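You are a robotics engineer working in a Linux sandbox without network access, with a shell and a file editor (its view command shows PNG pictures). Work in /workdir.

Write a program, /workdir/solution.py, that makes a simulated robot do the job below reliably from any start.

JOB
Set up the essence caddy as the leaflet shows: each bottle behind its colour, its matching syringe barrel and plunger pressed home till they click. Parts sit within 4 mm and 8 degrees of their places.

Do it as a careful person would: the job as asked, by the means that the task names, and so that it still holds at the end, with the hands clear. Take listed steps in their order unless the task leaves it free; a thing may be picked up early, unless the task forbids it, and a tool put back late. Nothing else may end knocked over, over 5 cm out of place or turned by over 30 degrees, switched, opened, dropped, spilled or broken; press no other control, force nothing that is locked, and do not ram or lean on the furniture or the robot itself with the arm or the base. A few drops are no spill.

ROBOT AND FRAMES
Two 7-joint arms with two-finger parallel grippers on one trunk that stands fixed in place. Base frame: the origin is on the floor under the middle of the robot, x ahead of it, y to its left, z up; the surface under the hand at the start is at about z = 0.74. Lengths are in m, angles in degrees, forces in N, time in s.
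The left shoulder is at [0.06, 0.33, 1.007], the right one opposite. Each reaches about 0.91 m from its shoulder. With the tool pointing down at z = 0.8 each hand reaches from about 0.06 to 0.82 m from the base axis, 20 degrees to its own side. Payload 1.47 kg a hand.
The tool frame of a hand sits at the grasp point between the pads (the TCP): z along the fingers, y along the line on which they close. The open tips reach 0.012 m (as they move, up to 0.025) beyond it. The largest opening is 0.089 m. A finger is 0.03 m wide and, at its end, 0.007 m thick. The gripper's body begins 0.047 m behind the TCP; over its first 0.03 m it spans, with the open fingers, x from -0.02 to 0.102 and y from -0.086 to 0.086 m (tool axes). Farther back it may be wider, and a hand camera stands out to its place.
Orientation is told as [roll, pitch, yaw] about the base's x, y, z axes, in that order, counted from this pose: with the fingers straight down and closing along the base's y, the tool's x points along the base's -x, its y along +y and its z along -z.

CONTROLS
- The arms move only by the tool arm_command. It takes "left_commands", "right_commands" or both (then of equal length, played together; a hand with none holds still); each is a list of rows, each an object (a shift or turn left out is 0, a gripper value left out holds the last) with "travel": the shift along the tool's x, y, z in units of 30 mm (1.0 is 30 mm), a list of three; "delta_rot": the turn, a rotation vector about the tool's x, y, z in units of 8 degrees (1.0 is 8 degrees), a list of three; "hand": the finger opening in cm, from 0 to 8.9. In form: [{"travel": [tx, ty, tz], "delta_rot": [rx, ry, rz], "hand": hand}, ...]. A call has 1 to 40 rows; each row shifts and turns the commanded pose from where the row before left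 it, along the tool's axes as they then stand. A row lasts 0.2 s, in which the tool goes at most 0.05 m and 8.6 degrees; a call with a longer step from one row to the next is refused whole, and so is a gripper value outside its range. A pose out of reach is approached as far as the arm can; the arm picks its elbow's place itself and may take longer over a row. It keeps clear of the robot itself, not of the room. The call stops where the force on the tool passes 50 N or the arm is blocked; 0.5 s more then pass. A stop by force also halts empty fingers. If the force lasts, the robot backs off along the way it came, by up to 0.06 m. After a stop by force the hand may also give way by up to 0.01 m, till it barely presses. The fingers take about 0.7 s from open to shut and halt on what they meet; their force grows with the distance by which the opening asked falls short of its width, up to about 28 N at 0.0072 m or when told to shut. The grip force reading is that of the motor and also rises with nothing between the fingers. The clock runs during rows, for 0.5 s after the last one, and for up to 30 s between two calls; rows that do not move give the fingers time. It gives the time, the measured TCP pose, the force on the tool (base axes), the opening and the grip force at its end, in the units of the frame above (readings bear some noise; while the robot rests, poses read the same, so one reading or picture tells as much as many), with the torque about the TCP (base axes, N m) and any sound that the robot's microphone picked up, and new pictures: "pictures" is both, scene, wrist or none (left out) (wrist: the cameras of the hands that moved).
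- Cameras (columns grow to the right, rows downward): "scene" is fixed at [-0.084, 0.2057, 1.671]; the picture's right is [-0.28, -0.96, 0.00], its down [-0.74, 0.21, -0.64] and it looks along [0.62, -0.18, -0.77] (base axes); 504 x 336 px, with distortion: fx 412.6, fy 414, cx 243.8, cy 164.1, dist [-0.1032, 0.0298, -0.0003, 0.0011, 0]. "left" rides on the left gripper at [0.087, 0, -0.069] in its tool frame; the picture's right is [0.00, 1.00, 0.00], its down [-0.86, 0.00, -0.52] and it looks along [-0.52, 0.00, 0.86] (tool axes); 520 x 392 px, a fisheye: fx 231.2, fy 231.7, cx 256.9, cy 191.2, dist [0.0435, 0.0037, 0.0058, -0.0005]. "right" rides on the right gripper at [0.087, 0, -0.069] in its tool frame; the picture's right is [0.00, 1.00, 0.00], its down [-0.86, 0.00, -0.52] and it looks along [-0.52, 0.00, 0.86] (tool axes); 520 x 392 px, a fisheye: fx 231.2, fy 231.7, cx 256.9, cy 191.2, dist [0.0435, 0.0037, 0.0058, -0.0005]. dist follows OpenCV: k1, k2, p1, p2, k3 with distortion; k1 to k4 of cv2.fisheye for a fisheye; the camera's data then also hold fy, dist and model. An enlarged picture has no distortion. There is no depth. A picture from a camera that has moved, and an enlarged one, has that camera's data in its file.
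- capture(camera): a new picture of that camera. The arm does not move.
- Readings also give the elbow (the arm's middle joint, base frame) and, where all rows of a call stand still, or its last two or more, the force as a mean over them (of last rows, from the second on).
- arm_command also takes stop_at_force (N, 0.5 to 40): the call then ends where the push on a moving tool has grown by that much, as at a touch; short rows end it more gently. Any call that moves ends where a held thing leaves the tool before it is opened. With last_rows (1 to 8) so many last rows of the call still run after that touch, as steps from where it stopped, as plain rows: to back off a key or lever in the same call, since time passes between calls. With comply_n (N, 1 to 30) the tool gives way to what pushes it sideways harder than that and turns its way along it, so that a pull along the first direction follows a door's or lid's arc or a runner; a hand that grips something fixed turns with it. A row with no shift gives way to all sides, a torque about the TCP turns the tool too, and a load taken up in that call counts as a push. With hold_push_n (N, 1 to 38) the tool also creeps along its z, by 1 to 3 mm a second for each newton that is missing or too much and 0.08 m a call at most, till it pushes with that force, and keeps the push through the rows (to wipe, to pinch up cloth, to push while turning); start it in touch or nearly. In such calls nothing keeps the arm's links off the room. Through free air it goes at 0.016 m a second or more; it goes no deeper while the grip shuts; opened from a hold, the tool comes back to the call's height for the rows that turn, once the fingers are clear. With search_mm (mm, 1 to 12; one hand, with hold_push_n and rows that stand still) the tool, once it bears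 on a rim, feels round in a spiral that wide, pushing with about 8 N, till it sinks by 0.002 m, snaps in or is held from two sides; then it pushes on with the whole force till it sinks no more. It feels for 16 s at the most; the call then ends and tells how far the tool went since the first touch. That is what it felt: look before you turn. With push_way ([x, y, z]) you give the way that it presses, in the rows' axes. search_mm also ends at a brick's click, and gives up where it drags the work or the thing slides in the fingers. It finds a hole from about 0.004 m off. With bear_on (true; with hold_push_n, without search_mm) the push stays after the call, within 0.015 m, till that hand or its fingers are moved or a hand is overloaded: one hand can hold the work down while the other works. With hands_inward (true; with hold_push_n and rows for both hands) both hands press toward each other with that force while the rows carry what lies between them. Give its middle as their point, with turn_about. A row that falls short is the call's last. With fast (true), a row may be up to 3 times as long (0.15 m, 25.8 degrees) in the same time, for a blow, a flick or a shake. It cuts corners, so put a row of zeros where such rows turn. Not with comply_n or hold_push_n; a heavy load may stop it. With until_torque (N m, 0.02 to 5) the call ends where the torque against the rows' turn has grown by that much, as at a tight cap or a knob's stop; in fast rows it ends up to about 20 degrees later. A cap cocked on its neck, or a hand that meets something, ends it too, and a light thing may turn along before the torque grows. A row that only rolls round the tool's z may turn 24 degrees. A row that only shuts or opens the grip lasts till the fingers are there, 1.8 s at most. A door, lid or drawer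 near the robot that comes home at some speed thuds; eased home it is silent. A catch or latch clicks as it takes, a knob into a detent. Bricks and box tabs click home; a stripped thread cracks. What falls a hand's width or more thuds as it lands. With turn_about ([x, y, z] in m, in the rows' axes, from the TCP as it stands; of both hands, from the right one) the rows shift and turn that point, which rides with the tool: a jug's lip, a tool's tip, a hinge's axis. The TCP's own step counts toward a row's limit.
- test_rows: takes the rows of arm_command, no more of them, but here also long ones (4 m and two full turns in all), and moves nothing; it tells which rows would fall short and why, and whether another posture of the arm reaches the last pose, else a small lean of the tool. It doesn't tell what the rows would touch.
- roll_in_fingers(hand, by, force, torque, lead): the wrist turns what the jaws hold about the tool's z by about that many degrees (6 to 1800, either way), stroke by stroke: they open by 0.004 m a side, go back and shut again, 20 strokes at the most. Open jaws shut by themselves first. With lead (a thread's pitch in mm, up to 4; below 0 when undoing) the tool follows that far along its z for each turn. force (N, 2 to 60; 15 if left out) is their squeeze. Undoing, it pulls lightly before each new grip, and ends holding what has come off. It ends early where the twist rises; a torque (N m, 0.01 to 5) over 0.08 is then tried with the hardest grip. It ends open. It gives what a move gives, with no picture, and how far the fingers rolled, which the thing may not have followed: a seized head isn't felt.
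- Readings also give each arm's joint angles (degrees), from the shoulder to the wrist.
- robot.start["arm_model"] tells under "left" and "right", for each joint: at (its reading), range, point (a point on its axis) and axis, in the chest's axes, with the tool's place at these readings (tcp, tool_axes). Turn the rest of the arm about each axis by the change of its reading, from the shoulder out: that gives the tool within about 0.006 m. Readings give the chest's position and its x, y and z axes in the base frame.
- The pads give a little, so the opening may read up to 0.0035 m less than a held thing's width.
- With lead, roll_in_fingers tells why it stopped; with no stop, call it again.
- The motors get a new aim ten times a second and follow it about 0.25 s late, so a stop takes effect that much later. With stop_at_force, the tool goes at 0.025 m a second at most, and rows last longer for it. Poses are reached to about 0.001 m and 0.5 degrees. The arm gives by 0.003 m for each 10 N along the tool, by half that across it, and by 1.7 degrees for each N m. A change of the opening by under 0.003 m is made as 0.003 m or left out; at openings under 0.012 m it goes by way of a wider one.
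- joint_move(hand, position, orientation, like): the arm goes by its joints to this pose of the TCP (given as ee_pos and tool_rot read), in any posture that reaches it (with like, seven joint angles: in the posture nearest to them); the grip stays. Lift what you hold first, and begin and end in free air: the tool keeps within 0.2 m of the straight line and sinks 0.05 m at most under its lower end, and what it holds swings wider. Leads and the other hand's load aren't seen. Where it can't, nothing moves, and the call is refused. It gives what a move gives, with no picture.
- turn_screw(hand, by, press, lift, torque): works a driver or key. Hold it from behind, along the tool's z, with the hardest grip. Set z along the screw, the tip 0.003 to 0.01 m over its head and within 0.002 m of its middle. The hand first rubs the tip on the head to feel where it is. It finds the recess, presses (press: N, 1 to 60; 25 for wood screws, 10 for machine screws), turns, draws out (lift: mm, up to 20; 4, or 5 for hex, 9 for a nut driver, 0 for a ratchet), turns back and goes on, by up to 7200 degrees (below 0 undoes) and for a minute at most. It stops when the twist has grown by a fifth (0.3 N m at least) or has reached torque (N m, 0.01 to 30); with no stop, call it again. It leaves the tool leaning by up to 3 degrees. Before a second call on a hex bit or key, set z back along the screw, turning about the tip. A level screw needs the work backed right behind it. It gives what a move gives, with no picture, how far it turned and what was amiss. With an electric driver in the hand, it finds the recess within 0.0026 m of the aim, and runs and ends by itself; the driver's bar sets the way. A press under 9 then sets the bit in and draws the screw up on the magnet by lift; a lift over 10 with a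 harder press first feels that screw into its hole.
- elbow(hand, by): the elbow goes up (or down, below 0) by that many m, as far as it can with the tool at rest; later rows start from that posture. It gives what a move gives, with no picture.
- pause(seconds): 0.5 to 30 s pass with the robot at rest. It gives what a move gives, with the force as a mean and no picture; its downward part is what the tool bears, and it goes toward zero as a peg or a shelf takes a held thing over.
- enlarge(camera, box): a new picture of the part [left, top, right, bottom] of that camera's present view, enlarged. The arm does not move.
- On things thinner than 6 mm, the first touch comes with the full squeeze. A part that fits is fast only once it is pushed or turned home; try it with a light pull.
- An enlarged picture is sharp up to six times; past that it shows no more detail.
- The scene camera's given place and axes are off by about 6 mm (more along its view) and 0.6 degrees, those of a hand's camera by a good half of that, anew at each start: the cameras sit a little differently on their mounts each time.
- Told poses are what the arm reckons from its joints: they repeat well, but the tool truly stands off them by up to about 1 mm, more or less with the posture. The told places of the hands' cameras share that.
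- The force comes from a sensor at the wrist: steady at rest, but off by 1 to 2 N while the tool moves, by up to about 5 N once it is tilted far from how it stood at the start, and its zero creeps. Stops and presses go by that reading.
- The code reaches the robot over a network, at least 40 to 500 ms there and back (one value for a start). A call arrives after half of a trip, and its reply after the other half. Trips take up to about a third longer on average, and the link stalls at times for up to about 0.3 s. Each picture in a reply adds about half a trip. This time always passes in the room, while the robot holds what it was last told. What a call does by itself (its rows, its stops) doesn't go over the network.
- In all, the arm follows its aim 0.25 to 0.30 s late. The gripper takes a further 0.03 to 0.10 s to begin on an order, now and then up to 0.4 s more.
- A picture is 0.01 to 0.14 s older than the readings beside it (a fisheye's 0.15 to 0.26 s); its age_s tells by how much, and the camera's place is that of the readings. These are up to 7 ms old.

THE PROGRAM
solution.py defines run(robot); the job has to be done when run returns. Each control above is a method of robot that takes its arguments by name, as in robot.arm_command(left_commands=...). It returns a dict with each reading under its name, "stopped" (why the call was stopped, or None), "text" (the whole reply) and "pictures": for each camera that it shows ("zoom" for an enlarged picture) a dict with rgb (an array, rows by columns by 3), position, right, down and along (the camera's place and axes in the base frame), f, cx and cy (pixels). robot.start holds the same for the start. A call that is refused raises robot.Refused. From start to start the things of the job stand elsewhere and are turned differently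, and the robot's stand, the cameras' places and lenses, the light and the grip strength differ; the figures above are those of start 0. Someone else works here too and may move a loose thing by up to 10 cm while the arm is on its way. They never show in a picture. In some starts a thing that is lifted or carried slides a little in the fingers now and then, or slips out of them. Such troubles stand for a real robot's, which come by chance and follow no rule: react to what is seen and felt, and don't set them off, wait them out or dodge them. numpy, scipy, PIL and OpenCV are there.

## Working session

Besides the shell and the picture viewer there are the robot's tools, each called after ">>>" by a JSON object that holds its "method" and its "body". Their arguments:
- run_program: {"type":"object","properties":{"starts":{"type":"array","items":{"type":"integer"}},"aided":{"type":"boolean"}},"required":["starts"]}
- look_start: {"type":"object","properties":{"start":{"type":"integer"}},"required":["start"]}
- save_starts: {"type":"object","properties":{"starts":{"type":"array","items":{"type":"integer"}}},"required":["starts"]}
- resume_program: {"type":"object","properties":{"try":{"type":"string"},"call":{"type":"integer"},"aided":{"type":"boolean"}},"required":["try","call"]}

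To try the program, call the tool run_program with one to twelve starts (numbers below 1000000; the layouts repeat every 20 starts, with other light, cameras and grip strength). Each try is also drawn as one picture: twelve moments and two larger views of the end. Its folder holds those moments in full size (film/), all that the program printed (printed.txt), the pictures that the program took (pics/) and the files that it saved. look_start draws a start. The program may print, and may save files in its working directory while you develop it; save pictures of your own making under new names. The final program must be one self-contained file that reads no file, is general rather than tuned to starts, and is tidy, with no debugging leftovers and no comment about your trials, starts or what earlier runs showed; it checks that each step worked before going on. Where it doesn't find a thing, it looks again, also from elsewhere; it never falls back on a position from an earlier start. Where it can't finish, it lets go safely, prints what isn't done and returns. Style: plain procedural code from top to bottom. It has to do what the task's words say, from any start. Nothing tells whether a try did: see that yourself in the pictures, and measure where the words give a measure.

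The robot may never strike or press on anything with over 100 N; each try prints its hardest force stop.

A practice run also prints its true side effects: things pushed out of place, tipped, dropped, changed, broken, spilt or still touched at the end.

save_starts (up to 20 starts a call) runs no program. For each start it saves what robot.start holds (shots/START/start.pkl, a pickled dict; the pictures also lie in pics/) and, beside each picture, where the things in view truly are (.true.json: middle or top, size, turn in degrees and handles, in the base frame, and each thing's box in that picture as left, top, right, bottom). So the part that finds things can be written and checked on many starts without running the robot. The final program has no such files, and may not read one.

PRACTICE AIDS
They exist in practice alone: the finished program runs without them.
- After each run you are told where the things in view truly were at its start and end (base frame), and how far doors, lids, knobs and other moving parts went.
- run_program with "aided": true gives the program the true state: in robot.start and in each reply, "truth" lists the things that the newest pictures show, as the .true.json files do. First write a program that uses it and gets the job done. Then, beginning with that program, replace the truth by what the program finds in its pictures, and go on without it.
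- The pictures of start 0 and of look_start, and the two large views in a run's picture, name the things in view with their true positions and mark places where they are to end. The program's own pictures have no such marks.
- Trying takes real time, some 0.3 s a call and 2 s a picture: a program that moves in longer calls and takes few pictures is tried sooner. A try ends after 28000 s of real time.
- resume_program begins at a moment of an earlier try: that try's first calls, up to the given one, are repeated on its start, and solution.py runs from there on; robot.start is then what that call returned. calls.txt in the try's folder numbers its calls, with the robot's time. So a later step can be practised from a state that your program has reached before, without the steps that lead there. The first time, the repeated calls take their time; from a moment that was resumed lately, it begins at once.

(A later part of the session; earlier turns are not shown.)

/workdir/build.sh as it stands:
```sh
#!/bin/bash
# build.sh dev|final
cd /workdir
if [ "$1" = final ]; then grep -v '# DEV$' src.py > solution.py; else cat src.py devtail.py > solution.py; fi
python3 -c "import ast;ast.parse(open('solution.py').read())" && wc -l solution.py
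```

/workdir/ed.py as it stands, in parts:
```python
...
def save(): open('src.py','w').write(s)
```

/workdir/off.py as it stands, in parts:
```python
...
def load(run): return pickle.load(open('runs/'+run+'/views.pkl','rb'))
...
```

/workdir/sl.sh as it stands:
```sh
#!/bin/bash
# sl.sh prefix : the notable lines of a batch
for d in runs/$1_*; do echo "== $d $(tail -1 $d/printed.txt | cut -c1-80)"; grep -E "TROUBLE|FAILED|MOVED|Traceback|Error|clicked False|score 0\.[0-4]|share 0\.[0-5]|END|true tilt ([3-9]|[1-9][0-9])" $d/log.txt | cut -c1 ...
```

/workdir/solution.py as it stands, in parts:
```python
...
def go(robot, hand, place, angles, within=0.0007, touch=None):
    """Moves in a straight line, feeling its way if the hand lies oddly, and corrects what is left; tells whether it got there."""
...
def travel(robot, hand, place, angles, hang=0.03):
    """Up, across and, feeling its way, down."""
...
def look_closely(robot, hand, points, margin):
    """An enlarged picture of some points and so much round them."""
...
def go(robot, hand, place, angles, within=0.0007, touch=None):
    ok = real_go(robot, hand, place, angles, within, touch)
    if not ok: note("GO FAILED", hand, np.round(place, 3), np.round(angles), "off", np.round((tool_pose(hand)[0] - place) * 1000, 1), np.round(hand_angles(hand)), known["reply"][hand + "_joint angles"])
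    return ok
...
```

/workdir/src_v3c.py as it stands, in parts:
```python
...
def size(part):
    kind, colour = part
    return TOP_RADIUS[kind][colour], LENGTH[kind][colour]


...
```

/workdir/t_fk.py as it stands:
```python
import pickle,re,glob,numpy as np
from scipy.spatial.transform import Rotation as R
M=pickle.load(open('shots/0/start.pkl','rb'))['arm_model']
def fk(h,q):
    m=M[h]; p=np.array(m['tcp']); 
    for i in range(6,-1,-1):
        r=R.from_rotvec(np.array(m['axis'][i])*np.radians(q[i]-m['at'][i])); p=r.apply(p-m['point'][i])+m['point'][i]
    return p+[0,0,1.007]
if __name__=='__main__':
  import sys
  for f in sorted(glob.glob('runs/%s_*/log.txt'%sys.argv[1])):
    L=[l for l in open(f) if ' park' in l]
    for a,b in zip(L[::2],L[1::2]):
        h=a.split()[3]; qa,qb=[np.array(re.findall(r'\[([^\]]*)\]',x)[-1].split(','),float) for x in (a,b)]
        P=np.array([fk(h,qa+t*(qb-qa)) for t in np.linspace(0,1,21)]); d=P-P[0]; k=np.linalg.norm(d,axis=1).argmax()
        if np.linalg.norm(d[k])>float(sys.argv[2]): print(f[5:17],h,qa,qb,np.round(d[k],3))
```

>>> {"method": "run_program", "body": {"starts": [101,102,103,104,105,106,107,108,109,113,120,118], "aided": true}}

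```text
start 101: the program ran to its end; ended at 643 s after 385 calls; force stops 0; side effects: none; picture: runs/030_start101/film.png
truly, at the start (base frame, m): marble essence caddy middle [0.437, 0.013, 0.755], turned -88.0 degrees; red essence bottle middle [0.305, 0.227, 0.784], turned -82.0 degrees; blue essence bottle middle [0.441, 0.185, 0.784], turned -57.0 degrees; orange essence bottle middle [0.322, 0.311, 0.784], turned 136.0 degrees; red syringe barrel middle [0.355, -0.186, 0.782], turned -119.0 degrees; red syringe plunger middle [0.401, -0.211, 0.785], turned -119.0 degrees; blue syringe barrel middle [0.333, -0.226, 0.79], turned -119.0 degrees; blue syringe plunger middle [0.423, -0.171, 0.793], turned -119.0 degrees; orange syringe barrel middle [0.378, -0.145, 0.796], turned -119.0 degrees; orange syringe plunger middle [0.378, -0.251, 0.799], turned -119.0 degrees; syringe block middle [0.378, -0.198, 0.76], turned -119.0 degrees; essence caddy leaflet middle [0.607, -0.019, 0.873], turned -91.0 degrees; light switch rocker middle [0.735, 0.05, 1.193], turned to 7.0 degrees (shut -7.0, open 7.0)
truly, at the end (base frame, m): marble essence caddy middle [0.437, 0.014, 0.755], turned -88.0 degrees; red essence bottle middle [0.445, 0.085, 0.792], turned -52.0 degrees; blue essence bottle middle [0.447, 0.014, 0.792], turned -57.0 degrees; orange essence bottle middle [0.45, -0.058, 0.792], turned 16.0 degrees; red syringe barrel middle [0.445, 0.085, 0.862], turned -51.0 degrees; red syringe plunger middle [0.445, 0.085, 0.878], turned -52.0 degrees; blue syringe barrel middle [0.447, 0.014, 0.87], turned -27.0 degrees; blue syringe plunger middle [0.447, 0.014, 0.886], turned -95.0 degrees; orange syringe barrel middle [0.45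, -0.058, 0.876], turned 161.0 degrees; orange syringe plunger middle [0.45, -0.058, 0.892], turned -147.0 degrees; white spray pump middle [0.455, 0.53, 0.802], turned -90.0 degrees; scrap tray middle [0.345, 0.48, 0.752], turned -90.0 degrees; pump block middle [0.455, 0.53, 0.786], turned -90.0 degrees; perfume flacon middle [0.44, 0.67, 0.787], turned -90.0 degrees; syringe block middle [0.378, -0.198, 0.76], turned -119.0 degrees
truly, parts that move: light switch rocker turns from -7 (shut) to 7 (open) degrees: 7 at the start, 7 to 7 on the way, 7 at the end
The caddy is set up.

start 102: the program ran to its end; ended at 705 s after 381 calls; force stops 0; side effects: none; picture: runs/030_start102/film.png
truly, at the start (base frame, m): marble essence caddy middle [0.364, 0.037, 0.755], turned -84.0 degrees; red essence bottle middle [0.307, 0.218, 0.784], turned 157.0 degrees; blue essence bottle middle [0.383, 0.204, 0.784], turned 70.0 degrees; orange essence bottle middle [0.443, 0.398, 0.784], turned 90.0 degrees; red syringe barrel middle [0.345, -0.185, 0.782], turned -88.0 degrees; red syringe plunger middle [0.397, -0.183, 0.785], turned -88.0 degrees; blue syringe barrel middle [0.347, -0.231, 0.79], turned -88.0 degrees; blue syringe plunger middle [0.395, -0.137, 0.793], turned -88.0 degrees; orange syringe barrel middle [0.343, -0.139, 0.796], turned -88.0 degrees; orange syringe plunger middle [0.399, -0.229, 0.799], turned -88.0 degrees; essence caddy leaflet middle [0.561, 0.06, 0.873], turned -90.0 degrees; syringe block middle [0.371, -0.184, 0.76], turned -88.0 degrees
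truly, at the end (base frame, m): marble essence caddy middle [0.364, 0.037, 0.755], turned -84.0 degrees; red essence bottle middle [0.369, 0.11, 0.792], turned -173.0 degrees; blue essence bottle middle [0.375, 0.038, 0.792], turned 69.0 degrees; orange essence bottle middle [0.382, -0.033, 0.792], turned -30.0 degrees; red syringe barrel middle [0.369, 0.11, 0.862], turned -9.0 degrees; red syringe plunger middle [0.369, 0.11, 0.878], turned -36.0 degrees; blue syringe barrel middle [0.375, 0.038, 0.87], turned 2.0 degrees; blue syringe plunger middle [0.375, 0.038, 0.886], turned -100.0 degrees; orange syringe barrel middle [0.382, -0.033, 0.876], turned -18.0 degrees; orange syringe plunger middle [0.382, -0.033, 0.892], turned -119.0 degrees; white spray pump middle [0.405, 0.58, 0.802], turned -90.0 degrees; scrap tray middle [0.295, 0.53, 0.752], turned -90.0 degrees; pump block middle [0.405, 0.58, 0.786], turned -90.0 degrees; perfume flacon middle [0.39, 0.72, 0.787], turned -90.0 degrees
The caddy is set up.

start 103: the program ran to its end; ended at 675 s after 419 calls; force stops 0; side effects: none; picture: runs/030_start103/film.png
truly, at the start (base frame, m): marble essence caddy middle [0.389, 0.107, 0.755], turned -117.0 degrees; red essence bottle middle [0.326, 0.293, 0.784], turned -80.0 degrees; blue essence bottle middle [0.398, 0.292, 0.784], turned -106.0 degrees; orange essence bottle middle [0.465, 0.396, 0.784], turned 117.0 degrees; red syringe barrel middle [0.31, -0.112, 0.782], turned -82.0 degrees; red syringe plunger middle [0.362, -0.105, 0.785], turned -82.0 degrees; blue syringe barrel middle [0.316, -0.158, 0.79], turned -82.0 degrees; blue syringe plunger middle [0.356, -0.06, 0.793], turned -82.0 degrees; orange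 syringe barrel middle [0.304, -0.066, 0.796], turned -82.0 degrees; orange syringe plunger middle [0.368, -0.151, 0.799], turned -82.0 degrees; syringe block middle [0.336, -0.109, 0.76], turned -82.0 degrees; essence caddy leaflet middle [0.612, 0.089, 0.873], turned -89.0 degrees
truly, at the end (base frame, m): marble essence caddy middle [0.389, 0.107, 0.755], turned -117.0 degrees; red essence bottle middle [0.432, 0.165, 0.792], turned 147.0 degrees; blue essence bottle middle [0.399, 0.102, 0.792], turned 173.0 degrees; orange essence bottle middle [0.366, 0.038, 0.792], turned 76.0 degrees; red syringe barrel middle [0.432, 0.165, 0.862], turned -31.0 degrees; red syringe plunger middle [0.432, 0.165, 0.878], turned -56.0 degrees; blue syringe barrel middle [0.399, 0.102, 0.87], turned -2.0 degrees; blue syringe plunger middle [0.399, 0.102, 0.886], turned -28.0 degrees; orange syringe barrel middle [0.366, 0.038, 0.876], turned -21.0 degrees; orange syringe plunger middle [0.366, 0.038, 0.892], turned -1.0 degrees; white spray pump middle [0.455, 0.63, 0.802], turned -90.0 degrees; scrap tray middle [0.345, 0.58, 0.752], turned -90.0 degrees; pump block middle [0.455, 0.63, 0.786], turned -90.0 degrees
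The caddy is set up.

start 104: the program ran to its end; ended at 624 s after 371 calls; force stops 0; side effects: none; picture: runs/030_start104/film.png
truly, at the start (base frame, m): marble essence caddy middle [0.456, 0.043, 0.755], turned 71.0 degrees; red essence bottle middle [0.362, 0.265, 0.784], turned -67.0 degrees; blue essence bottle middle [0.441, 0.24, 0.784], turned 149.0 degrees; orange essence bottle middle [0.393, 0.336, 0.784], turned 13.0 degrees; red syringe barrel middle [0.448, -0.169, 0.782], turned -98.0 degrees; red syringe plunger middle [0.5, -0.177, 0.785], turned -98.0 degrees; blue syringe barrel middle [0.442, -0.215, 0.79], turned -98.0 degrees; blue syringe plunger middle [0.507, -0.132, 0.793], turned -98.0 degrees; orange syringe barrel middle [0.455, -0.124, 0.796], turned -98.0 degrees; orange syringe plunger middle [0.493, -0.223, 0.799], turned -98.0 degrees; syringe block middle [0.474, -0.173, 0.76], turned -98.0 degrees; essence caddy leaflet middle [0.653, 0.096, 0.873], turned -89.0 degrees
truly, at the end (base frame, m): marble essence caddy middle [0.456, 0.043, 0.755], turned 71.0 degrees; red essence bottle middle [0.423, -0.022, 0.792], turned -127.0 degrees; blue essence bottle middle [0.447, 0.047, 0.792], turned 89.0 degrees; orange essence bottle middle [0.47, 0.115, 0.792], turned -37.0 degrees; red syringe barrel middle [0.423, -0.022, 0.862], turned -37.0 degrees; red syringe plunger middle [0.423, -0.022, 0.878], turned -40.0 degrees; blue syringe barrel middle [0.447, 0.047, 0.87], turned -49.0 degrees; blue syringe plunger middle [0.447, 0.047, 0.886], turned -109.0 degrees; orange syringe barrel middle [0.47, 0.115, 0.876], turned -23.0 degrees; orange syringe plunger middle [0.47, 0.115, 0.892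], turned -25.0 degrees; scrap tray middle [0.395, 0.53, 0.752], turned -90.0 degrees; white spray pump middle [0.505, 0.58, 0.802], turned -90.0 degrees; pump block middle [0.505, 0.58, 0.786], turned -90.0 degrees; perfume flacon middle [0.49, 0.72, 0.787], turned -90.0 degrees
The caddy is set up.

start 105: the program ran to its end; ended at 700 s after 392 calls; force stops 0; side effects: none; picture: runs/030_start105/film.png
truly, at the start (base frame, m): marble essence caddy middle [0.462, 0.045, 0.755], turned -98.0 degrees; red essence bottle middle [0.394, 0.256, 0.784], turned -72.0 degrees; blue essence bottle middle [0.465, 0.226, 0.784], turned -75.0 degrees; orange essence bottle middle [0.436, 0.35, 0.784], turned 53.0 degrees; red syringe barrel middle [0.415, -0.161, 0.782], turned -86.0 degrees; red syringe plunger middle [0.467, -0.157, 0.785], turned -86.0 degrees; blue syringe barrel middle [0.418, -0.207, 0.79], turned -86.0 degrees; blue syringe plunger middle [0.463, -0.111, 0.793], turned -86.0 degrees; orange syringe barrel middle [0.412, -0.115, 0.796], turned -86.0 degrees; orange syringe plunger middle [0.47, -0.203, 0.799], turned -86.0 degrees; syringe block middle [0.441, -0.159, 0.76], turned -86.0 degrees; essence caddy leaflet middle [0.645, 0.017, 0.873], turned -88.0 degrees; white spray pump middle [0.505, 0.58, 0.802], turned -90.0 degrees; scrap tray middle [0.395, 0.53, 0.752], turned -90.0 degrees; pump block middle [0.505, 0.58, 0.786], turned -90.0 degrees
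truly, at the end (base frame, m): marble essence caddy middle [0.462, 0.045, 0.755], turned -98.0 degrees; red essence bottle middle [0.483, 0.115, 0.792], turned -111.0 degrees; blue essence bottle middle [0.474, 0.044, 0.792], turned -125.0 degrees; orange essence bottle middle [0.464, -0.028, 0.792], turned -17.0 degrees; red syringe barrel middle [0.483, 0.115, 0.862], turned -57.0 degrees; red syringe plunger middle [0.483, 0.115, 0.878], turned -50.0 degrees; blue syringe barrel middle [0.474, 0.044, 0.87], turned -45.0 degrees; blue syringe plunger middle [0.474, 0.044, 0.886], turned -80.0 degrees; orange syringe barrel middle [0.464, -0.028, 0.876], turned -16.0 degrees; orange syringe plunger middle [0.464, -0.028, 0.892], turned -82.0 degrees; scrap tray middle [0.395, 0.53, 0.752], turned -90.0 degrees; white spray pump middle [0.505, 0.58, 0.802], turned -90.0 degrees; pump block middle [0.505, 0.58, 0.786], turned -90.0 degrees; perfume flacon middle [0.49, 0.72, 0.787], turned -90.0 degrees
The caddy is set up.

start 106: the program ran to its end; ended at 675 s after 386 calls; force stops 0; side effects: none; picture: runs/030_start106/film.png
truly, at the start (base frame, m): marble essence caddy middle [0.376, 0.038, 0.755], turned -86.0 degrees; red essence bottle middle [0.246, 0.117, 0.784], turned 150.0 degrees; blue essence bottle middle [0.377, 0.212, 0.784], turned -37.0 degrees; orange essence bottle middle [0.333, 0.308, 0.784], turned -82.0 degrees; red syringe barrel middle [0.278, -0.17, 0.782], turned -101.0 degrees; red syringe plunger middle [0.329, -0.18, 0.785], turned -101.0 degrees; blue syringe barrel middle [0.269, -0.215, 0.79], turned -101.0 degrees; blue syringe plunger middle [0.338, -0.135, 0.793], turned -101.0 degrees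; orange syringe barrel middle [0.287, -0.125, 0.796], turned -101.0 degrees; orange syringe plunger middle [0.32, -0.225, 0.799], turned -101.0 degrees; essence caddy leaflet middle [0.557, 0.045, 0.873], turned -91.0 degrees; syringe block middle [0.304, -0.175, 0.76], turned -101.0 degrees
truly, at the end (base frame, m): marble essence caddy middle [0.376, 0.038, 0.755], turned -86.0 degrees; red essence bottle middle [0.382, 0.11, 0.792], turned 90.0 degrees; blue essence bottle middle [0.386, 0.039, 0.792], turned -37.0 degrees; orange essence bottle middle [0.392, -0.034, 0.792], turned 168.0 degrees; red syringe barrel middle [0.382, 0.11, 0.862], turned 178.0 degrees; red syringe plunger middle [0.382, 0.11, 0.878], turned -147.0 degrees; blue syringe barrel middle [0.386, 0.039, 0.87], turned 149.0 degrees; blue syringe plunger middle [0.386, 0.039, 0.886], turned -145.0 degrees; orange syringe barrel middle [0.392, -0.034, 0.876], turned -178.0 degrees; orange syringe plunger middle [0.392, -0.034, 0.892], turned -161.0 degrees; white spray pump middle [0.405, 0.58, 0.802], turned -90.0 degrees; scrap tray middle [0.295, 0.53, 0.752], turned -90.0 degrees; pump block middle [0.405, 0.58, 0.786], turned -90.0 degrees; perfume flacon middle [0.39, 0.72, 0.787], turned -90.0 degrees; syringe block middle [0.304, -0.175, 0.76], turned -101.0 degrees
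The caddy is set up.

start 107: the program ran to its end; ended at 655 s after 414 calls; force stops 0; side effects: none; picture: runs/030_start107/film.png
truly, at the start (base frame, m): marble essence caddy middle [0.378, -0.022, 0.755], turned -83.0 degrees; red essence bottle middle [0.313, 0.164, 0.784], turned 125.0 degrees; blue essence bottle middle [0.469, 0.173, 0.784], turned -76.0 degrees; orange essence bottle middle [0.363, 0.286, 0.784], turned -81.0 degrees; red syringe barrel middle [0.34, -0.256, 0.782], turned -62.0 degrees; red syringe plunger middle [0.386, -0.232, 0.785], turned -62.0 degrees; blue syringe barrel middle [0.362, -0.297, 0.79], turned -62.0 degrees; blue syringe plunger middle [0.365, -0.191, 0.793], turned -62.0 degrees; orange syringe barrel middle [0.319, -0.215, 0.796], turned -62.0 degrees; orange syringe plunger middle [0.408, -0.272, 0.799], turned -62.0 degrees; essence caddy leaflet middle [0.555, -0.093, 0.873], turned -90.0 degrees; light switch rocker middle [0.686, 0.0, 1.193], turned to 7.0 degrees (shut -7.0, open 7.0); syringe block middle [0.363, -0.244, 0.76], turned -62.0 degrees
truly, at the end (base frame, m): marble essence caddy middle [0.378, -0.022, 0.755], turned -83.0 degrees; red essence bottle middle [0.381, 0.051, 0.792], turned 156.0 degrees; blue essence bottle middle [0.389, -0.022, 0.792], turned -135.0 degrees; orange essence bottle middle [0.399, -0.092, 0.792], turned -71.0 degrees; red syringe barrel middle [0.381, 0.051, 0.862], turned 51.0 degrees; red syringe plunger middle [0.381, 0.051, 0.878], turned 5.0 degrees; blue syringe barrel middle [0.389, -0.022, 0.87], turned 61.0 degrees; blue syringe plunger middle [0.389, -0.022, 0.886], turned 29.0 degrees; orange syringe barrel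 middle [0.399, -0.092, 0.876], turned -122.0 degrees; orange syringe plunger middle [0.399, -0.092, 0.892], turned -1.0 degrees; white spray pump middle [0.405, 0.48, 0.802], turned -90.0 degrees; pump block middle [0.405, 0.48, 0.786], turned -90.0 degrees; scrap tray middle [0.295, 0.43, 0.752], turned -90.0 degrees; perfume flacon middle [0.39, 0.62, 0.787], turned -90.0 degrees; syringe block middle [0.363, -0.244, 0.76], turned -62.0 degrees; perfume flacon leaflet middle [0.561, 0.62, 0.873], turned -90.0 degrees
truly, parts that move: light switch rocker turns from -7 (shut) to 7 (open) degrees: 7 at the start, 7 to 7 on the way, 7 at the end
The caddy is set up.

start 108: the program ran to its end; ended at 667 s after 404 calls; force stops 0; side effects: none; picture: runs/030_start108/film.png
truly, at the start (base frame, m): marble essence caddy middle [0.549, 0.05, 0.755], turned -83.0 degrees; red essence bottle middle [0.527, 0.296, 0.784], turned -63.0 degrees; blue essence bottle middle [0.527, 0.216, 0.784], turned -101.0 degrees; orange essence bottle middle [0.517, 0.391, 0.784], turned -59.0 degrees; red syringe barrel middle [0.496, -0.169, 0.782], turned -100.0 degrees; red syringe plunger middle [0.548, -0.178, 0.785], turned -100.0 degrees; blue syringe barrel middle [0.489, -0.214, 0.79], turned -100.0 degrees; blue syringe plunger middle [0.555, -0.132, 0.793], turned -100.0 degrees; orange syringe barrel middle [0.504, -0.124, 0.796], turned -100.0 degrees; orange syringe plunger middle [0.54, -0.223, 0.799], turned -100.0 degrees; syringe block middle [0.522, -0.173, 0.76], turned -100.0 degrees; essence caddy leaflet middle [0.743, 0.071, 0.873], turned -92.0 degrees; scrap tray middle [0.495, 0.53, 0.752], turned -90.0 degrees
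truly, at the end (base frame, m): marble essence caddy middle [0.549, 0.05, 0.755], turned -83.0 degrees; red essence bottle middle [0.551, 0.122, 0.792], turned -62.0 degrees; blue essence bottle middle [0.56, 0.051, 0.792], turned -101.0 degrees; orange essence bottle middle [0.569, -0.02, 0.792], turned -129.0 degrees; red syringe barrel middle [0.551, 0.122, 0.862], turned -58.0 degrees; red syringe plunger middle [0.551, 0.122, 0.878], turned -85.0 degrees; blue syringe barrel middle [0.56, 0.051, 0.87], turned -30.0 degrees; blue syringe plunger middle [0.56, 0.051, 0.886], turned -95.0 degrees; orange syringe barrel middle [0.569, -0.02, 0.876], turned -42.0 degrees; orange syringe plunger middle [0.569, -0.02, 0.892], turned -95.0 degrees; scrap tray middle [0.495, 0.53, 0.752], turned -90.0 degrees; white spray pump middle [0.605, 0.58, 0.802], turned -90.0 degrees
truly, parts that move: light switch rocker turns from -7 (shut) to 7 (open) degrees: 7 at the start, 7 to 7 on the way, 7 at the end
The caddy is set up.

start 109: the program ran to its end; ended at 660 s after 411 calls; force stops 0; side effects: none; picture: runs/030_start109/film.png
truly, at the start (base frame, m): marble essence caddy middle [0.437, 0.038, 0.755], turned -87.0 degrees; red essence bottle middle [0.366, 0.264, 0.784], turned 175.0 degrees; blue essence bottle middle [0.437, 0.205, 0.784], turned -162.0 degrees; orange essence bottle middle [0.433, 0.328, 0.784], turned -89.0 degrees; red syringe barrel middle [0.385, -0.175, 0.782], turned -88.0 degrees; red syringe plunger middle [0.437, -0.173, 0.785], turned -88.0 degrees; blue syringe barrel middle [0.387, -0.221, 0.79], turned -88.0 degrees; blue syringe plunger middle [0.436, -0.127, 0.793], turned -88.0 degrees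; orange syringe barrel middle [0.384, -0.129, 0.796], turned -88.0 degrees; orange syringe plunger middle [0.439, -0.219, 0.799], turned -88.0 degrees; essence caddy leaflet middle [0.661, 0.06, 0.873], turned -90.0 degrees; syringe block middle [0.411, -0.174, 0.76], turned -88.0 degrees; light switch rocker middle [0.786, 0.1, 1.193], turned to 7.0 degrees (shut -7.0, open 7.0)
truly, at the end (base frame, m): marble essence caddy middle [0.437, 0.038, 0.755], turned -87.0 degrees; red essence bottle middle [0.443, 0.11, 0.792], turned 95.0 degrees; blue essence bottle middle [0.447, 0.039, 0.792], turned -162.0 degrees; orange essence bottle middle [0.452, -0.033, 0.792], turned -178.0 degrees; red syringe barrel middle [0.443, 0.11, 0.862], turned -21.0 degrees; red syringe plunger middle [0.443, 0.11, 0.878], turned -60.0 degrees; blue syringe barrel middle [0.447, 0.039, 0.87], turned -8.0 degrees; blue syringe plunger middle [0.447, 0.039, 0.886], turned -18.0 degrees; orange syringe barrel middle [0.452, -0.033, 0.876], turned -19.0 degrees; orange syringe plunger middle [0.452, -0.033, 0.892], turned -88.0 degrees; scrap tray middle [0.395, 0.53, 0.752], turned -90.0 degrees; white spray pump middle [0.505, 0.58, 0.802], turned -90.0 degrees; pump block middle [0.505, 0.58, 0.786], turned -90.0 degrees; perfume flacon middle [0.49, 0.72, 0.787], turned -90.0 degrees
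truly, parts that move: light switch rocker turns from -7 (shut) to 7 (open) degrees: 7 at the start, 7 to 7 on the way, 7 at the end
The caddy is set up.

start 113: the program ran to its end; ended at 660 s after 413 calls; force stops 0; side effects: none; picture: runs/030_start113/film.png
truly, at the start (base frame, m): marble essence caddy middle [0.651, 0.023, 0.755], turned -137.0 degrees; red essence bottle middle [0.744, 0.158, 0.784], turned -103.0 degrees; blue essence bottle middle [0.796, 0.103, 0.784], turned -132.0 degrees; orange essence bottle middle [0.892, 0.231, 0.784], turned -73.0 degrees; red syringe barrel middle [0.477, -0.127, 0.782], turned -161.0 degrees; red syringe plunger middle [0.495, -0.176, 0.785], turned -161.0 degrees; blue syringe barrel middle [0.434, -0.142, 0.79], turned -161.0 degrees; blue syringe plunger middle [0.538, -0.161, 0.793], turned -161.0 degrees; orange syringe barrel middle [0.521, -0.112, 0.796], turned -161.0 degrees; orange syringe plunger middle [0.451, -0.191, 0.799], turned -161.0 degrees; syringe block middle [0.486, -0.151, 0.76], turned -161.0 degrees; essence caddy leaflet middle [0.798, -0.128, 0.873], turned -132.0 degrees; light switch rocker middle [0.909, -0.202, 1.193], turned to 7.0 degrees (shut -7.0, open 7.0)
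truly, at the end (base frame, m): marble essence caddy middle [0.651, 0.023, 0.755], turned -137.0 degrees; red essence bottle middle [0.712, 0.065, 0.792], turned -93.0 degrees; blue essence bottle middle [0.658, 0.015, 0.792], turned -142.0 degrees; orange essence bottle middle [0.607, -0.035, 0.792], turned -53.0 degrees; red syringe barrel middle [0.712, 0.065, 0.862], turned -90.0 degrees; red syringe plunger middle [0.712, 0.065, 0.878], turned -146.0 degrees; blue syringe barrel middle [0.658, 0.015, 0.87], turned -141.0 degrees; blue syringe plunger middle [0.658, 0.015, 0.886], turned -160.0 degrees; orange syringe barrel middle [0.607, -0.035, 0.876], turned 172.0 degrees; orange syringe plunger middle [0.607, -0.035, 0.892], turned -154.0 degrees
truly, parts that move: light switch rocker turns from -7 (shut) to 7 (open) degrees: 7 at the start, 7 to 7 on the way, 7 at the end
The caddy is set up.

start 120: the program ran to its end; ended at 737 s after 407 calls; force stops 0; side effects: none; picture: runs/030_start120/film.png
truly, at the start (base frame, m): marble essence caddy middle [0.602, 0.009, 0.755], turned -146.0 degrees; red essence bottle middle [0.675, 0.174, 0.784], turned -143.0 degrees; blue essence bottle middle [0.729, 0.125, 0.784], turned -128.0 degrees; orange essence bottle middle [0.843, 0.151, 0.784], turned 112.0 degrees; red syringe barrel middle [0.392, -0.147, 0.782], turned -103.0 degrees; red syringe plunger middle [0.443, -0.159, 0.785], turned -103.0 degrees; blue syringe barrel middle [0.382, -0.192, 0.79], turned -103.0 degrees; blue syringe plunger middle [0.454, -0.115, 0.793], turned -103.0 degrees; orange syringe barrel middle [0.403, -0.103, 0.796], turned -103.0 degrees; orange syringe plunger middle [0.432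, -0.204, 0.799], turned -103.0 degrees; syringe block middle [0.418, -0.153, 0.76], turned -103.0 degrees; essence caddy leaflet middle [0.703, -0.158, 0.873], turned -136.0 degrees; light switch rocker middle [0.838, -0.202, 1.193], turned to 7.0 degrees (shut -7.0, open 7.0)
truly, at the end (base frame, m): marble essence caddy middle [0.602, 0.009, 0.755], turned -146.0 degrees; red essence bottle middle [0.669, 0.041, 0.792], turned -133.0 degrees; blue essence bottle middle [0.608, -0.001, 0.792], turned -108.0 degrees; orange essence bottle middle [0.55, -0.04, 0.792], turned 77.0 degrees; red syringe barrel middle [0.668, 0.041, 0.862], turned -82.0 degrees; red syringe plunger middle [0.668, 0.04, 0.878], turned -109.0 degrees; blue syringe barrel middle [0.608, -0.001, 0.87], turned -80.0 degrees; blue syringe plunger middle [0.608, -0.001, 0.886], turned -115.0 degrees; orange syringe barrel middle [0.55, -0.04, 0.876], turned 167.0 degrees; orange syringe plunger middle [0.55, -0.04, 0.892], turned -91.0 degrees
truly, parts that move: light switch rocker turns from -7 (shut) to 7 (open) degrees: 7 at the start, 7 to 7 on the way, 7 at the end
The caddy is set up.

start 118: the program ran to its end; ended at 754 s after 427 calls; force stops 0; side effects: none; picture: runs/030_start118/film.png
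truly, at the start (base frame, m): marble essence caddy middle [0.652, 0.052, 0.755], turned -85.0 degrees; red essence bottle middle [0.629, 0.245, 0.784], turned -125.0 degrees; blue essence bottle middle [0.702, 0.253, 0.784], turned -87.0 degrees; orange essence bottle middle [0.696, 0.336, 0.784], turned 0.0 degrees; red syringe barrel middle [0.628, -0.181, 0.782], turned -91.0 degrees; red syringe plunger middle [0.68, -0.182, 0.785], turned -91.0 degrees; blue syringe barrel middle [0.627, -0.227, 0.79], turned -91.0 degrees; blue syringe plunger middle [0.681, -0.136, 0.793], turned -91.0 degrees; orange syringe barrel middle [0.629, -0.135, 0.796], turned -91.0 degrees; orange syringe plunger middle [0.679, -0.228, 0.799], turned -91.0 degrees; syringe block middle [0.654, -0.181, 0.76], turned -91.0 degrees
truly, at the end (base frame, m): marble essence caddy middle [0.652, 0.052, 0.755], turned -85.0 degrees; red essence bottle middle [0.657, 0.125, 0.792], turned -135.0 degrees; blue essence bottle middle [0.664, 0.053, 0.792], turned -88.0 degrees; orange essence bottle middle [0.67, -0.019, 0.792], turned 1.0 degrees; red syringe barrel middle [0.657, 0.125, 0.862], turned -55.0 degrees; red syringe plunger middle [0.658, 0.125, 0.878], turned -63.0 degrees; blue syringe barrel middle [0.664, 0.053, 0.87], turned -31.0 degrees; blue syringe plunger middle [0.664, 0.053, 0.886], turned -129.0 degrees; orange syringe barrel middle [0.67, -0.019, 0.876], turned -33.0 degrees; orange syringe plunger middle [0.67, -0.019, 0.892], turned -102.0 degrees
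truly, parts that move: light switch rocker turns from -7 (shut) to 7 (open) degrees: 7 at the start, 7 to 7 on the way, 7 at the end
The caddy is set up.
```

```bash
cd /workdir; sed -i 's/score 0\\.\[0-4\]|/top .*score 0\\.[0-4]|slid 0\\.0(0[4-9]|[1-9]).* score (0\\.[6-9]|1)|/' sl.sh; ./sl.sh 030 170 8; python3 t_fk.py 030 0.03; for d in runs/030_*; do echo -n "$(grep -c ' trial' $d/log.txt) "; done
```

```text
== runs/030_start101 The caddy is set up.
643.1 #385 END calls 385 pictures 83 lowest elbow 1.121 real 655
== runs/030_start102 The caddy is set up.
704.8 #381 END calls 381 pictures 81 lowest elbow 1.1061 real 709
== runs/030_start103 The caddy is set up.
242.2 #151 TROUBLE stopped in row 6 (left hand): the held thing left the tool; the commanded pose is now the measured one None [([0.3255, 0.2929, 0.8431], 0.0352, [-0.1, 
242.2 #151 GO FAILED left [0.326 0.293 0.848] [50.  0. -0.] off [-0.8  0.2 -5.2] [50.  0. -0.] [-40.7, -44.4, 53.7, 163.6, 43.3, 55.4, 25.4]
242.2 #151 FAILED ('bottle', 'red') holds False 0.0352 foot [0.325  0.2932 0.7898] from [0.3258 0.293  0.74  ]
254.5 #160 spot top ('bottle', 'red') score 0.29 ERR [  73.6 -115.8    8. ] true tilt 0
675.0 #419 END calls 419 pictures 86 lowest elbow 1.032 real 660
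== runs/030_start104 The caddy is set up.
624.2 #371 END calls 371 pictures 77 lowest elbow 1.1219 real 613
== runs/030_start105 The caddy is set up.
563.1 #318 spot top ('plunger', 'blue') score 0.33 ERR [ 1.2 -0.1 -0. ] true tilt 0
700.3 #392 END calls 392 pictures 80 lowest elbow 1.1769 real 663
== runs/030_start106 The caddy is set up.
675.0 #386 END calls 386 pictures 78 lowest elbow 1.0859 real 658
== runs/030_start107 The caddy is set up.
654.9 #414 END calls 414 pictures 79 lowest elbow 1.116 real 659
== runs/030_start108 The caddy is set up.
666.9 #404 END calls 404 pictures 81 lowest elbow 1.175 real 667
== runs/030_start109 The caddy is set up.
215.2 #135 TROUBLE stopped in row 7 (left hand): the held thing left the tool; the commanded pose is now the measured one None [([0.4322, 0.3284, 0.8487], 0.0356, [0.2, 0
215.2 #135 GO FAILED left [0.432 0.328 0.848] [40. -0. -0.] off [0.  0.3 0.4] [40. -0. -0.] [-57.7, -14.0, 58.5, 146.3, 18.2, 42.5, 26.3]
215.2 #135 FAILED ('bottle', 'orange') holds False 0.0356 foot [0.4323 0.3289 0.7954] from [0.4323 0.3286 0.74  ]
228.1 #144 spot top ('bottle', 'orange') score 0.28 ERR [  -0.1 -381.2    8. ] true tilt 0
659.9 #411 END calls 411 pictures 88 lowest elbow 1.1339 real 662
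== runs/030_start113 The caddy is set up.
210.6 #133 top ('bottle', 'orange') share 0.57 ERR [-0.9 -0.5 -0. ] true tilt 0
660.4 #413 END calls 413 pictures 81 lowest elbow 1.0609 real 681
== runs/030_start118 The caddy is set up.
754.0 #427 END calls 427 pictures 83 lowest elbow 1.1359 real 724
== runs/030_start120 The caddy is set up.
111.2 #68 TRUTH MOVED orange essence bottle [0.843, 0.151, 0.784] [0.871, 0.236, 0.784]
112.6 #70 spot top ('bottle', 'orange') score 0.00 ERR [ -62.2 -118.1   -0. ] true tilt 0
127.8 #78 spot top ('bottle', 'orange') score 0.27 ERR [-336.3 -277.2    8. ] true tilt 0
737.1 #407 END calls 407 pictures 89 lowest elbow 1.0661 real 712
030_start101 left [-132.1   73.9  144.8  130.4  -37.9  114.8   18.8] [-35.2 -44.7  -1.  135.1  -0.7  89.6 -35.9] [-0.011 -0.056 -0.185]
030_start104 left [-129.5   75.3  144.1  129.8  -39.   116.1   20.2] [-35.2 -44.9  -1.  135.3  -0.8  89.5 -36. ] [-0.013 -0.059 -0.183]
030_start109 left [-133.6   72.8  144.6  130.4  -37.2  113.7   17.7] [-35.3 -44.9  -1.  135.2  -0.6  89.5 -36. ] [-0.011 -0.054 -0.186]
030_start113 left [-143.7   66.6  145.2  131.8  -33.2  107.4   10. ] [-35.4 -44.6  -0.8 135.2  -0.8  89.6 -35.9] [-0.013 -0.043 -0.189]
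030_start118 left [-140.1   68.6  144.5  131.3  -34.8  109.4   12.5] [-35.2 -44.6  -1.1 135.1  -0.6  89.6 -36.1] [-0.013 -0.047 -0.187]
030_start118 right [-135.8   71.6  144.5  131.   -36.6  112.2   15.9] [-35.4 -44.7  -1.  135.1  -0.5  89.6 -36. ] [-0.012  0.052 -0.186]
9 9 9 9 9 9 9 9 9 9 9 9 
```

```bash
cd /workdir; ls start0/pics; ls *.png | head -30; python3 -c "
import json
j=json.load(open('shots/0/pics/000_scene.true.json'))
for t in (j if isinstance(j,list) else j['things'])[:5]: print(t)
"; ls runs | head -8; ls runs/001*/pics | head -30
```

```text
000_left.json
000_left.png
000_right.json
000_right.png
000_scene.json
000_scene.png
a.png
m_left.png
m_right.png
m_scene0.png
m_scene1.png
v1.png
v2.png
{'name': 'marble essence caddy', 'centre': [0.602, 0.009, 0.755], 'size': [0.226, 0.088, 0.03], 'yaw': -146.0, 'tilt': 0, 'foot_top_z': [0.74, 0.77], 'box': [205, 145, 287, 211]}
{'name': 'red essence bottle', 'centre': [0.675, 0.174, 0.784], 'size': [0.045, 0.045, 0.088], 'yaw': -143.0, 'tilt': 0, 'foot_top_z': [0.74, 0.828], 'box': [172, 149, 191, 178]}
{'name': 'blue essence bottle', 'centre': [0.729, 0.125, 0.784], 'size': [0.045, 0.045, 0.088], 'yaw': -128.0, 'tilt': 0, 'foot_top_z': [0.74, 0.828], 'box': [186, 132, 203, 161]}
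{'name': 'orange essence bottle', 'centre': [0.843, 0.151, 0.784], 'size': [0.045, 0.045, 0.088], 'yaw': 112.0, 'tilt': 0, 'foot_top_z': [0.74, 0.828], 'box': [171, 107, 187, 135]}
{'name': 'red syringe barrel', 'centre': [0.392, -0.147, 0.782], 'size': [0.024, 0.023, 0.072], 'yaw': -103.0, 'tilt': 0, 'foot_top_z': [0.746, 0.818], 'box': [323, 208, 333, 223]}
002_start1
003_start9
004_start9
005_start9
006_start9
007_start18
008_start9
009_start9ls: cannot access 'runs/001*/pics': No such file or directory
```

View /workdir/start0/pics/000_scene.png

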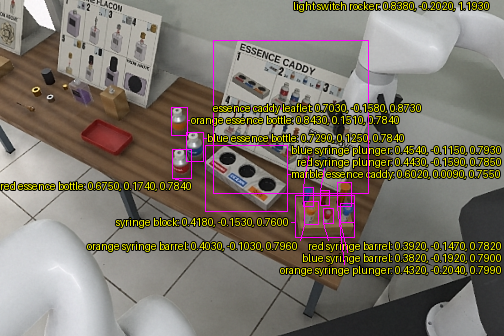

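```bash
cd /workdir; ./build.sh dev; cat >> solution.py <<'E'
def set_up_caddy(robot):
    travel(robot, "right", np.array([0.40, 0.0, 1.0]), (0, 0, 70), 0.0) if False else go(robot, "right", np.array([0.46, -0.02, 1.03]), (0, 0, 60))
    look_closely(robot, "right", [np.array([0.66, -0.13, 0.78]), np.array([0.66, 0.25, 0.78]), np.array([0.73, -0.13, 0.99]), np.array([0.73, 0.25, 0.99])], 0.01)
    robot.enlarge(camera="scene", box=[130, 20, 330, 200])
E
```

```text
1219 solution.py
```

>>> {"method": "run_program", "body": {"starts": [9], "aided": true}}

```text
start 9: the program ran to its end; ended at 32 s after 18 calls; force stops 0; side effects: none; picture: runs/031_start9/film.png
truly, at the start (base frame, m): marble essence caddy middle [0.437, 0.039, 0.755], turned -87.0 degrees; red essence bottle middle [0.366, 0.264, 0.784], turned 175.0 degrees; blue essence bottle middle [0.437, 0.205, 0.784], turned -162.0 degrees; orange essence bottle middle [0.433, 0.328, 0.784], turned -89.0 degrees; red syringe barrel middle [0.385, -0.175, 0.782], turned -88.0 degrees; red syringe plunger middle [0.437, -0.173, 0.785], turned -88.0 degrees; blue syringe barrel middle [0.387, -0.221, 0.79], turned -88.0 degrees; blue syringe plunger middle [0.436, -0.127, 0.793], turned -88.0 degrees; orange syringe barrel middle [0.384, -0.129, 0.796], turned -88.0 degrees; orange syringe plunger middle [0.439, -0.219, 0.799], turned -88.0 degrees; essence caddy leaflet middle [0.661, 0.06, 0.873], turned -90.0 degrees; syringe block middle [0.411, -0.174, 0.76], turned -88.0 degrees
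truly, at the end (base frame, m): marble essence caddy middle [0.437, 0.039, 0.755], turned -87.0 degrees; red essence bottle middle [0.366, 0.264, 0.784], turned 175.0 degrees; blue essence bottle middle [0.437, 0.205, 0.784], turned -162.0 degrees; orange essence bottle middle [0.433, 0.328, 0.784], turned -89.0 degrees; red syringe barrel middle [0.385, -0.175, 0.782], turned -88.0 degrees; red syringe plunger middle [0.437, -0.173, 0.785], turned -88.0 degrees; blue syringe barrel middle [0.387, -0.221, 0.79], turned -88.0 degrees; blue syringe plunger middle [0.436, -0.127, 0.793], turned -88.0 degrees; orange syringe barrel middle [0.384, -0.129, 0.796], turned -88.0 degrees; orange syringe plunger middle [0.439, -0.219, 0.799], turned -88.0 degrees; scrap tray middle [0.395, 0.53, 0.752], turned -90.0 degrees; white spray pump middle [0.505, 0.58, 0.802], turned -90.0 degrees; pump block middle [0.505, 0.58, 0.786], turned -90.0 degrees; perfume flacon middle [0.49, 0.72, 0.787], turned -90.0 degrees
Not done: orange bottle, blue bottle, red bottle, orange barrel, blue barrel, red barrel, orange plunger, blue plunger, red plunger
```

```bash
cd /workdir; ls runs/031_start9/pics; python3 - <<'E'
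from PIL import Image
import glob
F=sorted(f for f in glob.glob('runs/031_start9/pics/*.png') if 'zoom' in f)
I=[Image.open(f).convert('RGB') for f in F]; print([i.size for i in I])
M=Image.new('RGB',(sum(i.size[0] for i in I),max(i.size[1] for i in I)));x=0
for i in I: M.paste(i,(x,0)); x+=i.size[0]
M.save('a.png')
E
```

```text
000_left.json
000_left.png
000_right.json
000_right.png
000_scene.json
000_scene.png
015_zoom.json
015_zoom.png
016_zoom.json
016_zoom.png
[(520, 520), (504, 332)]
```

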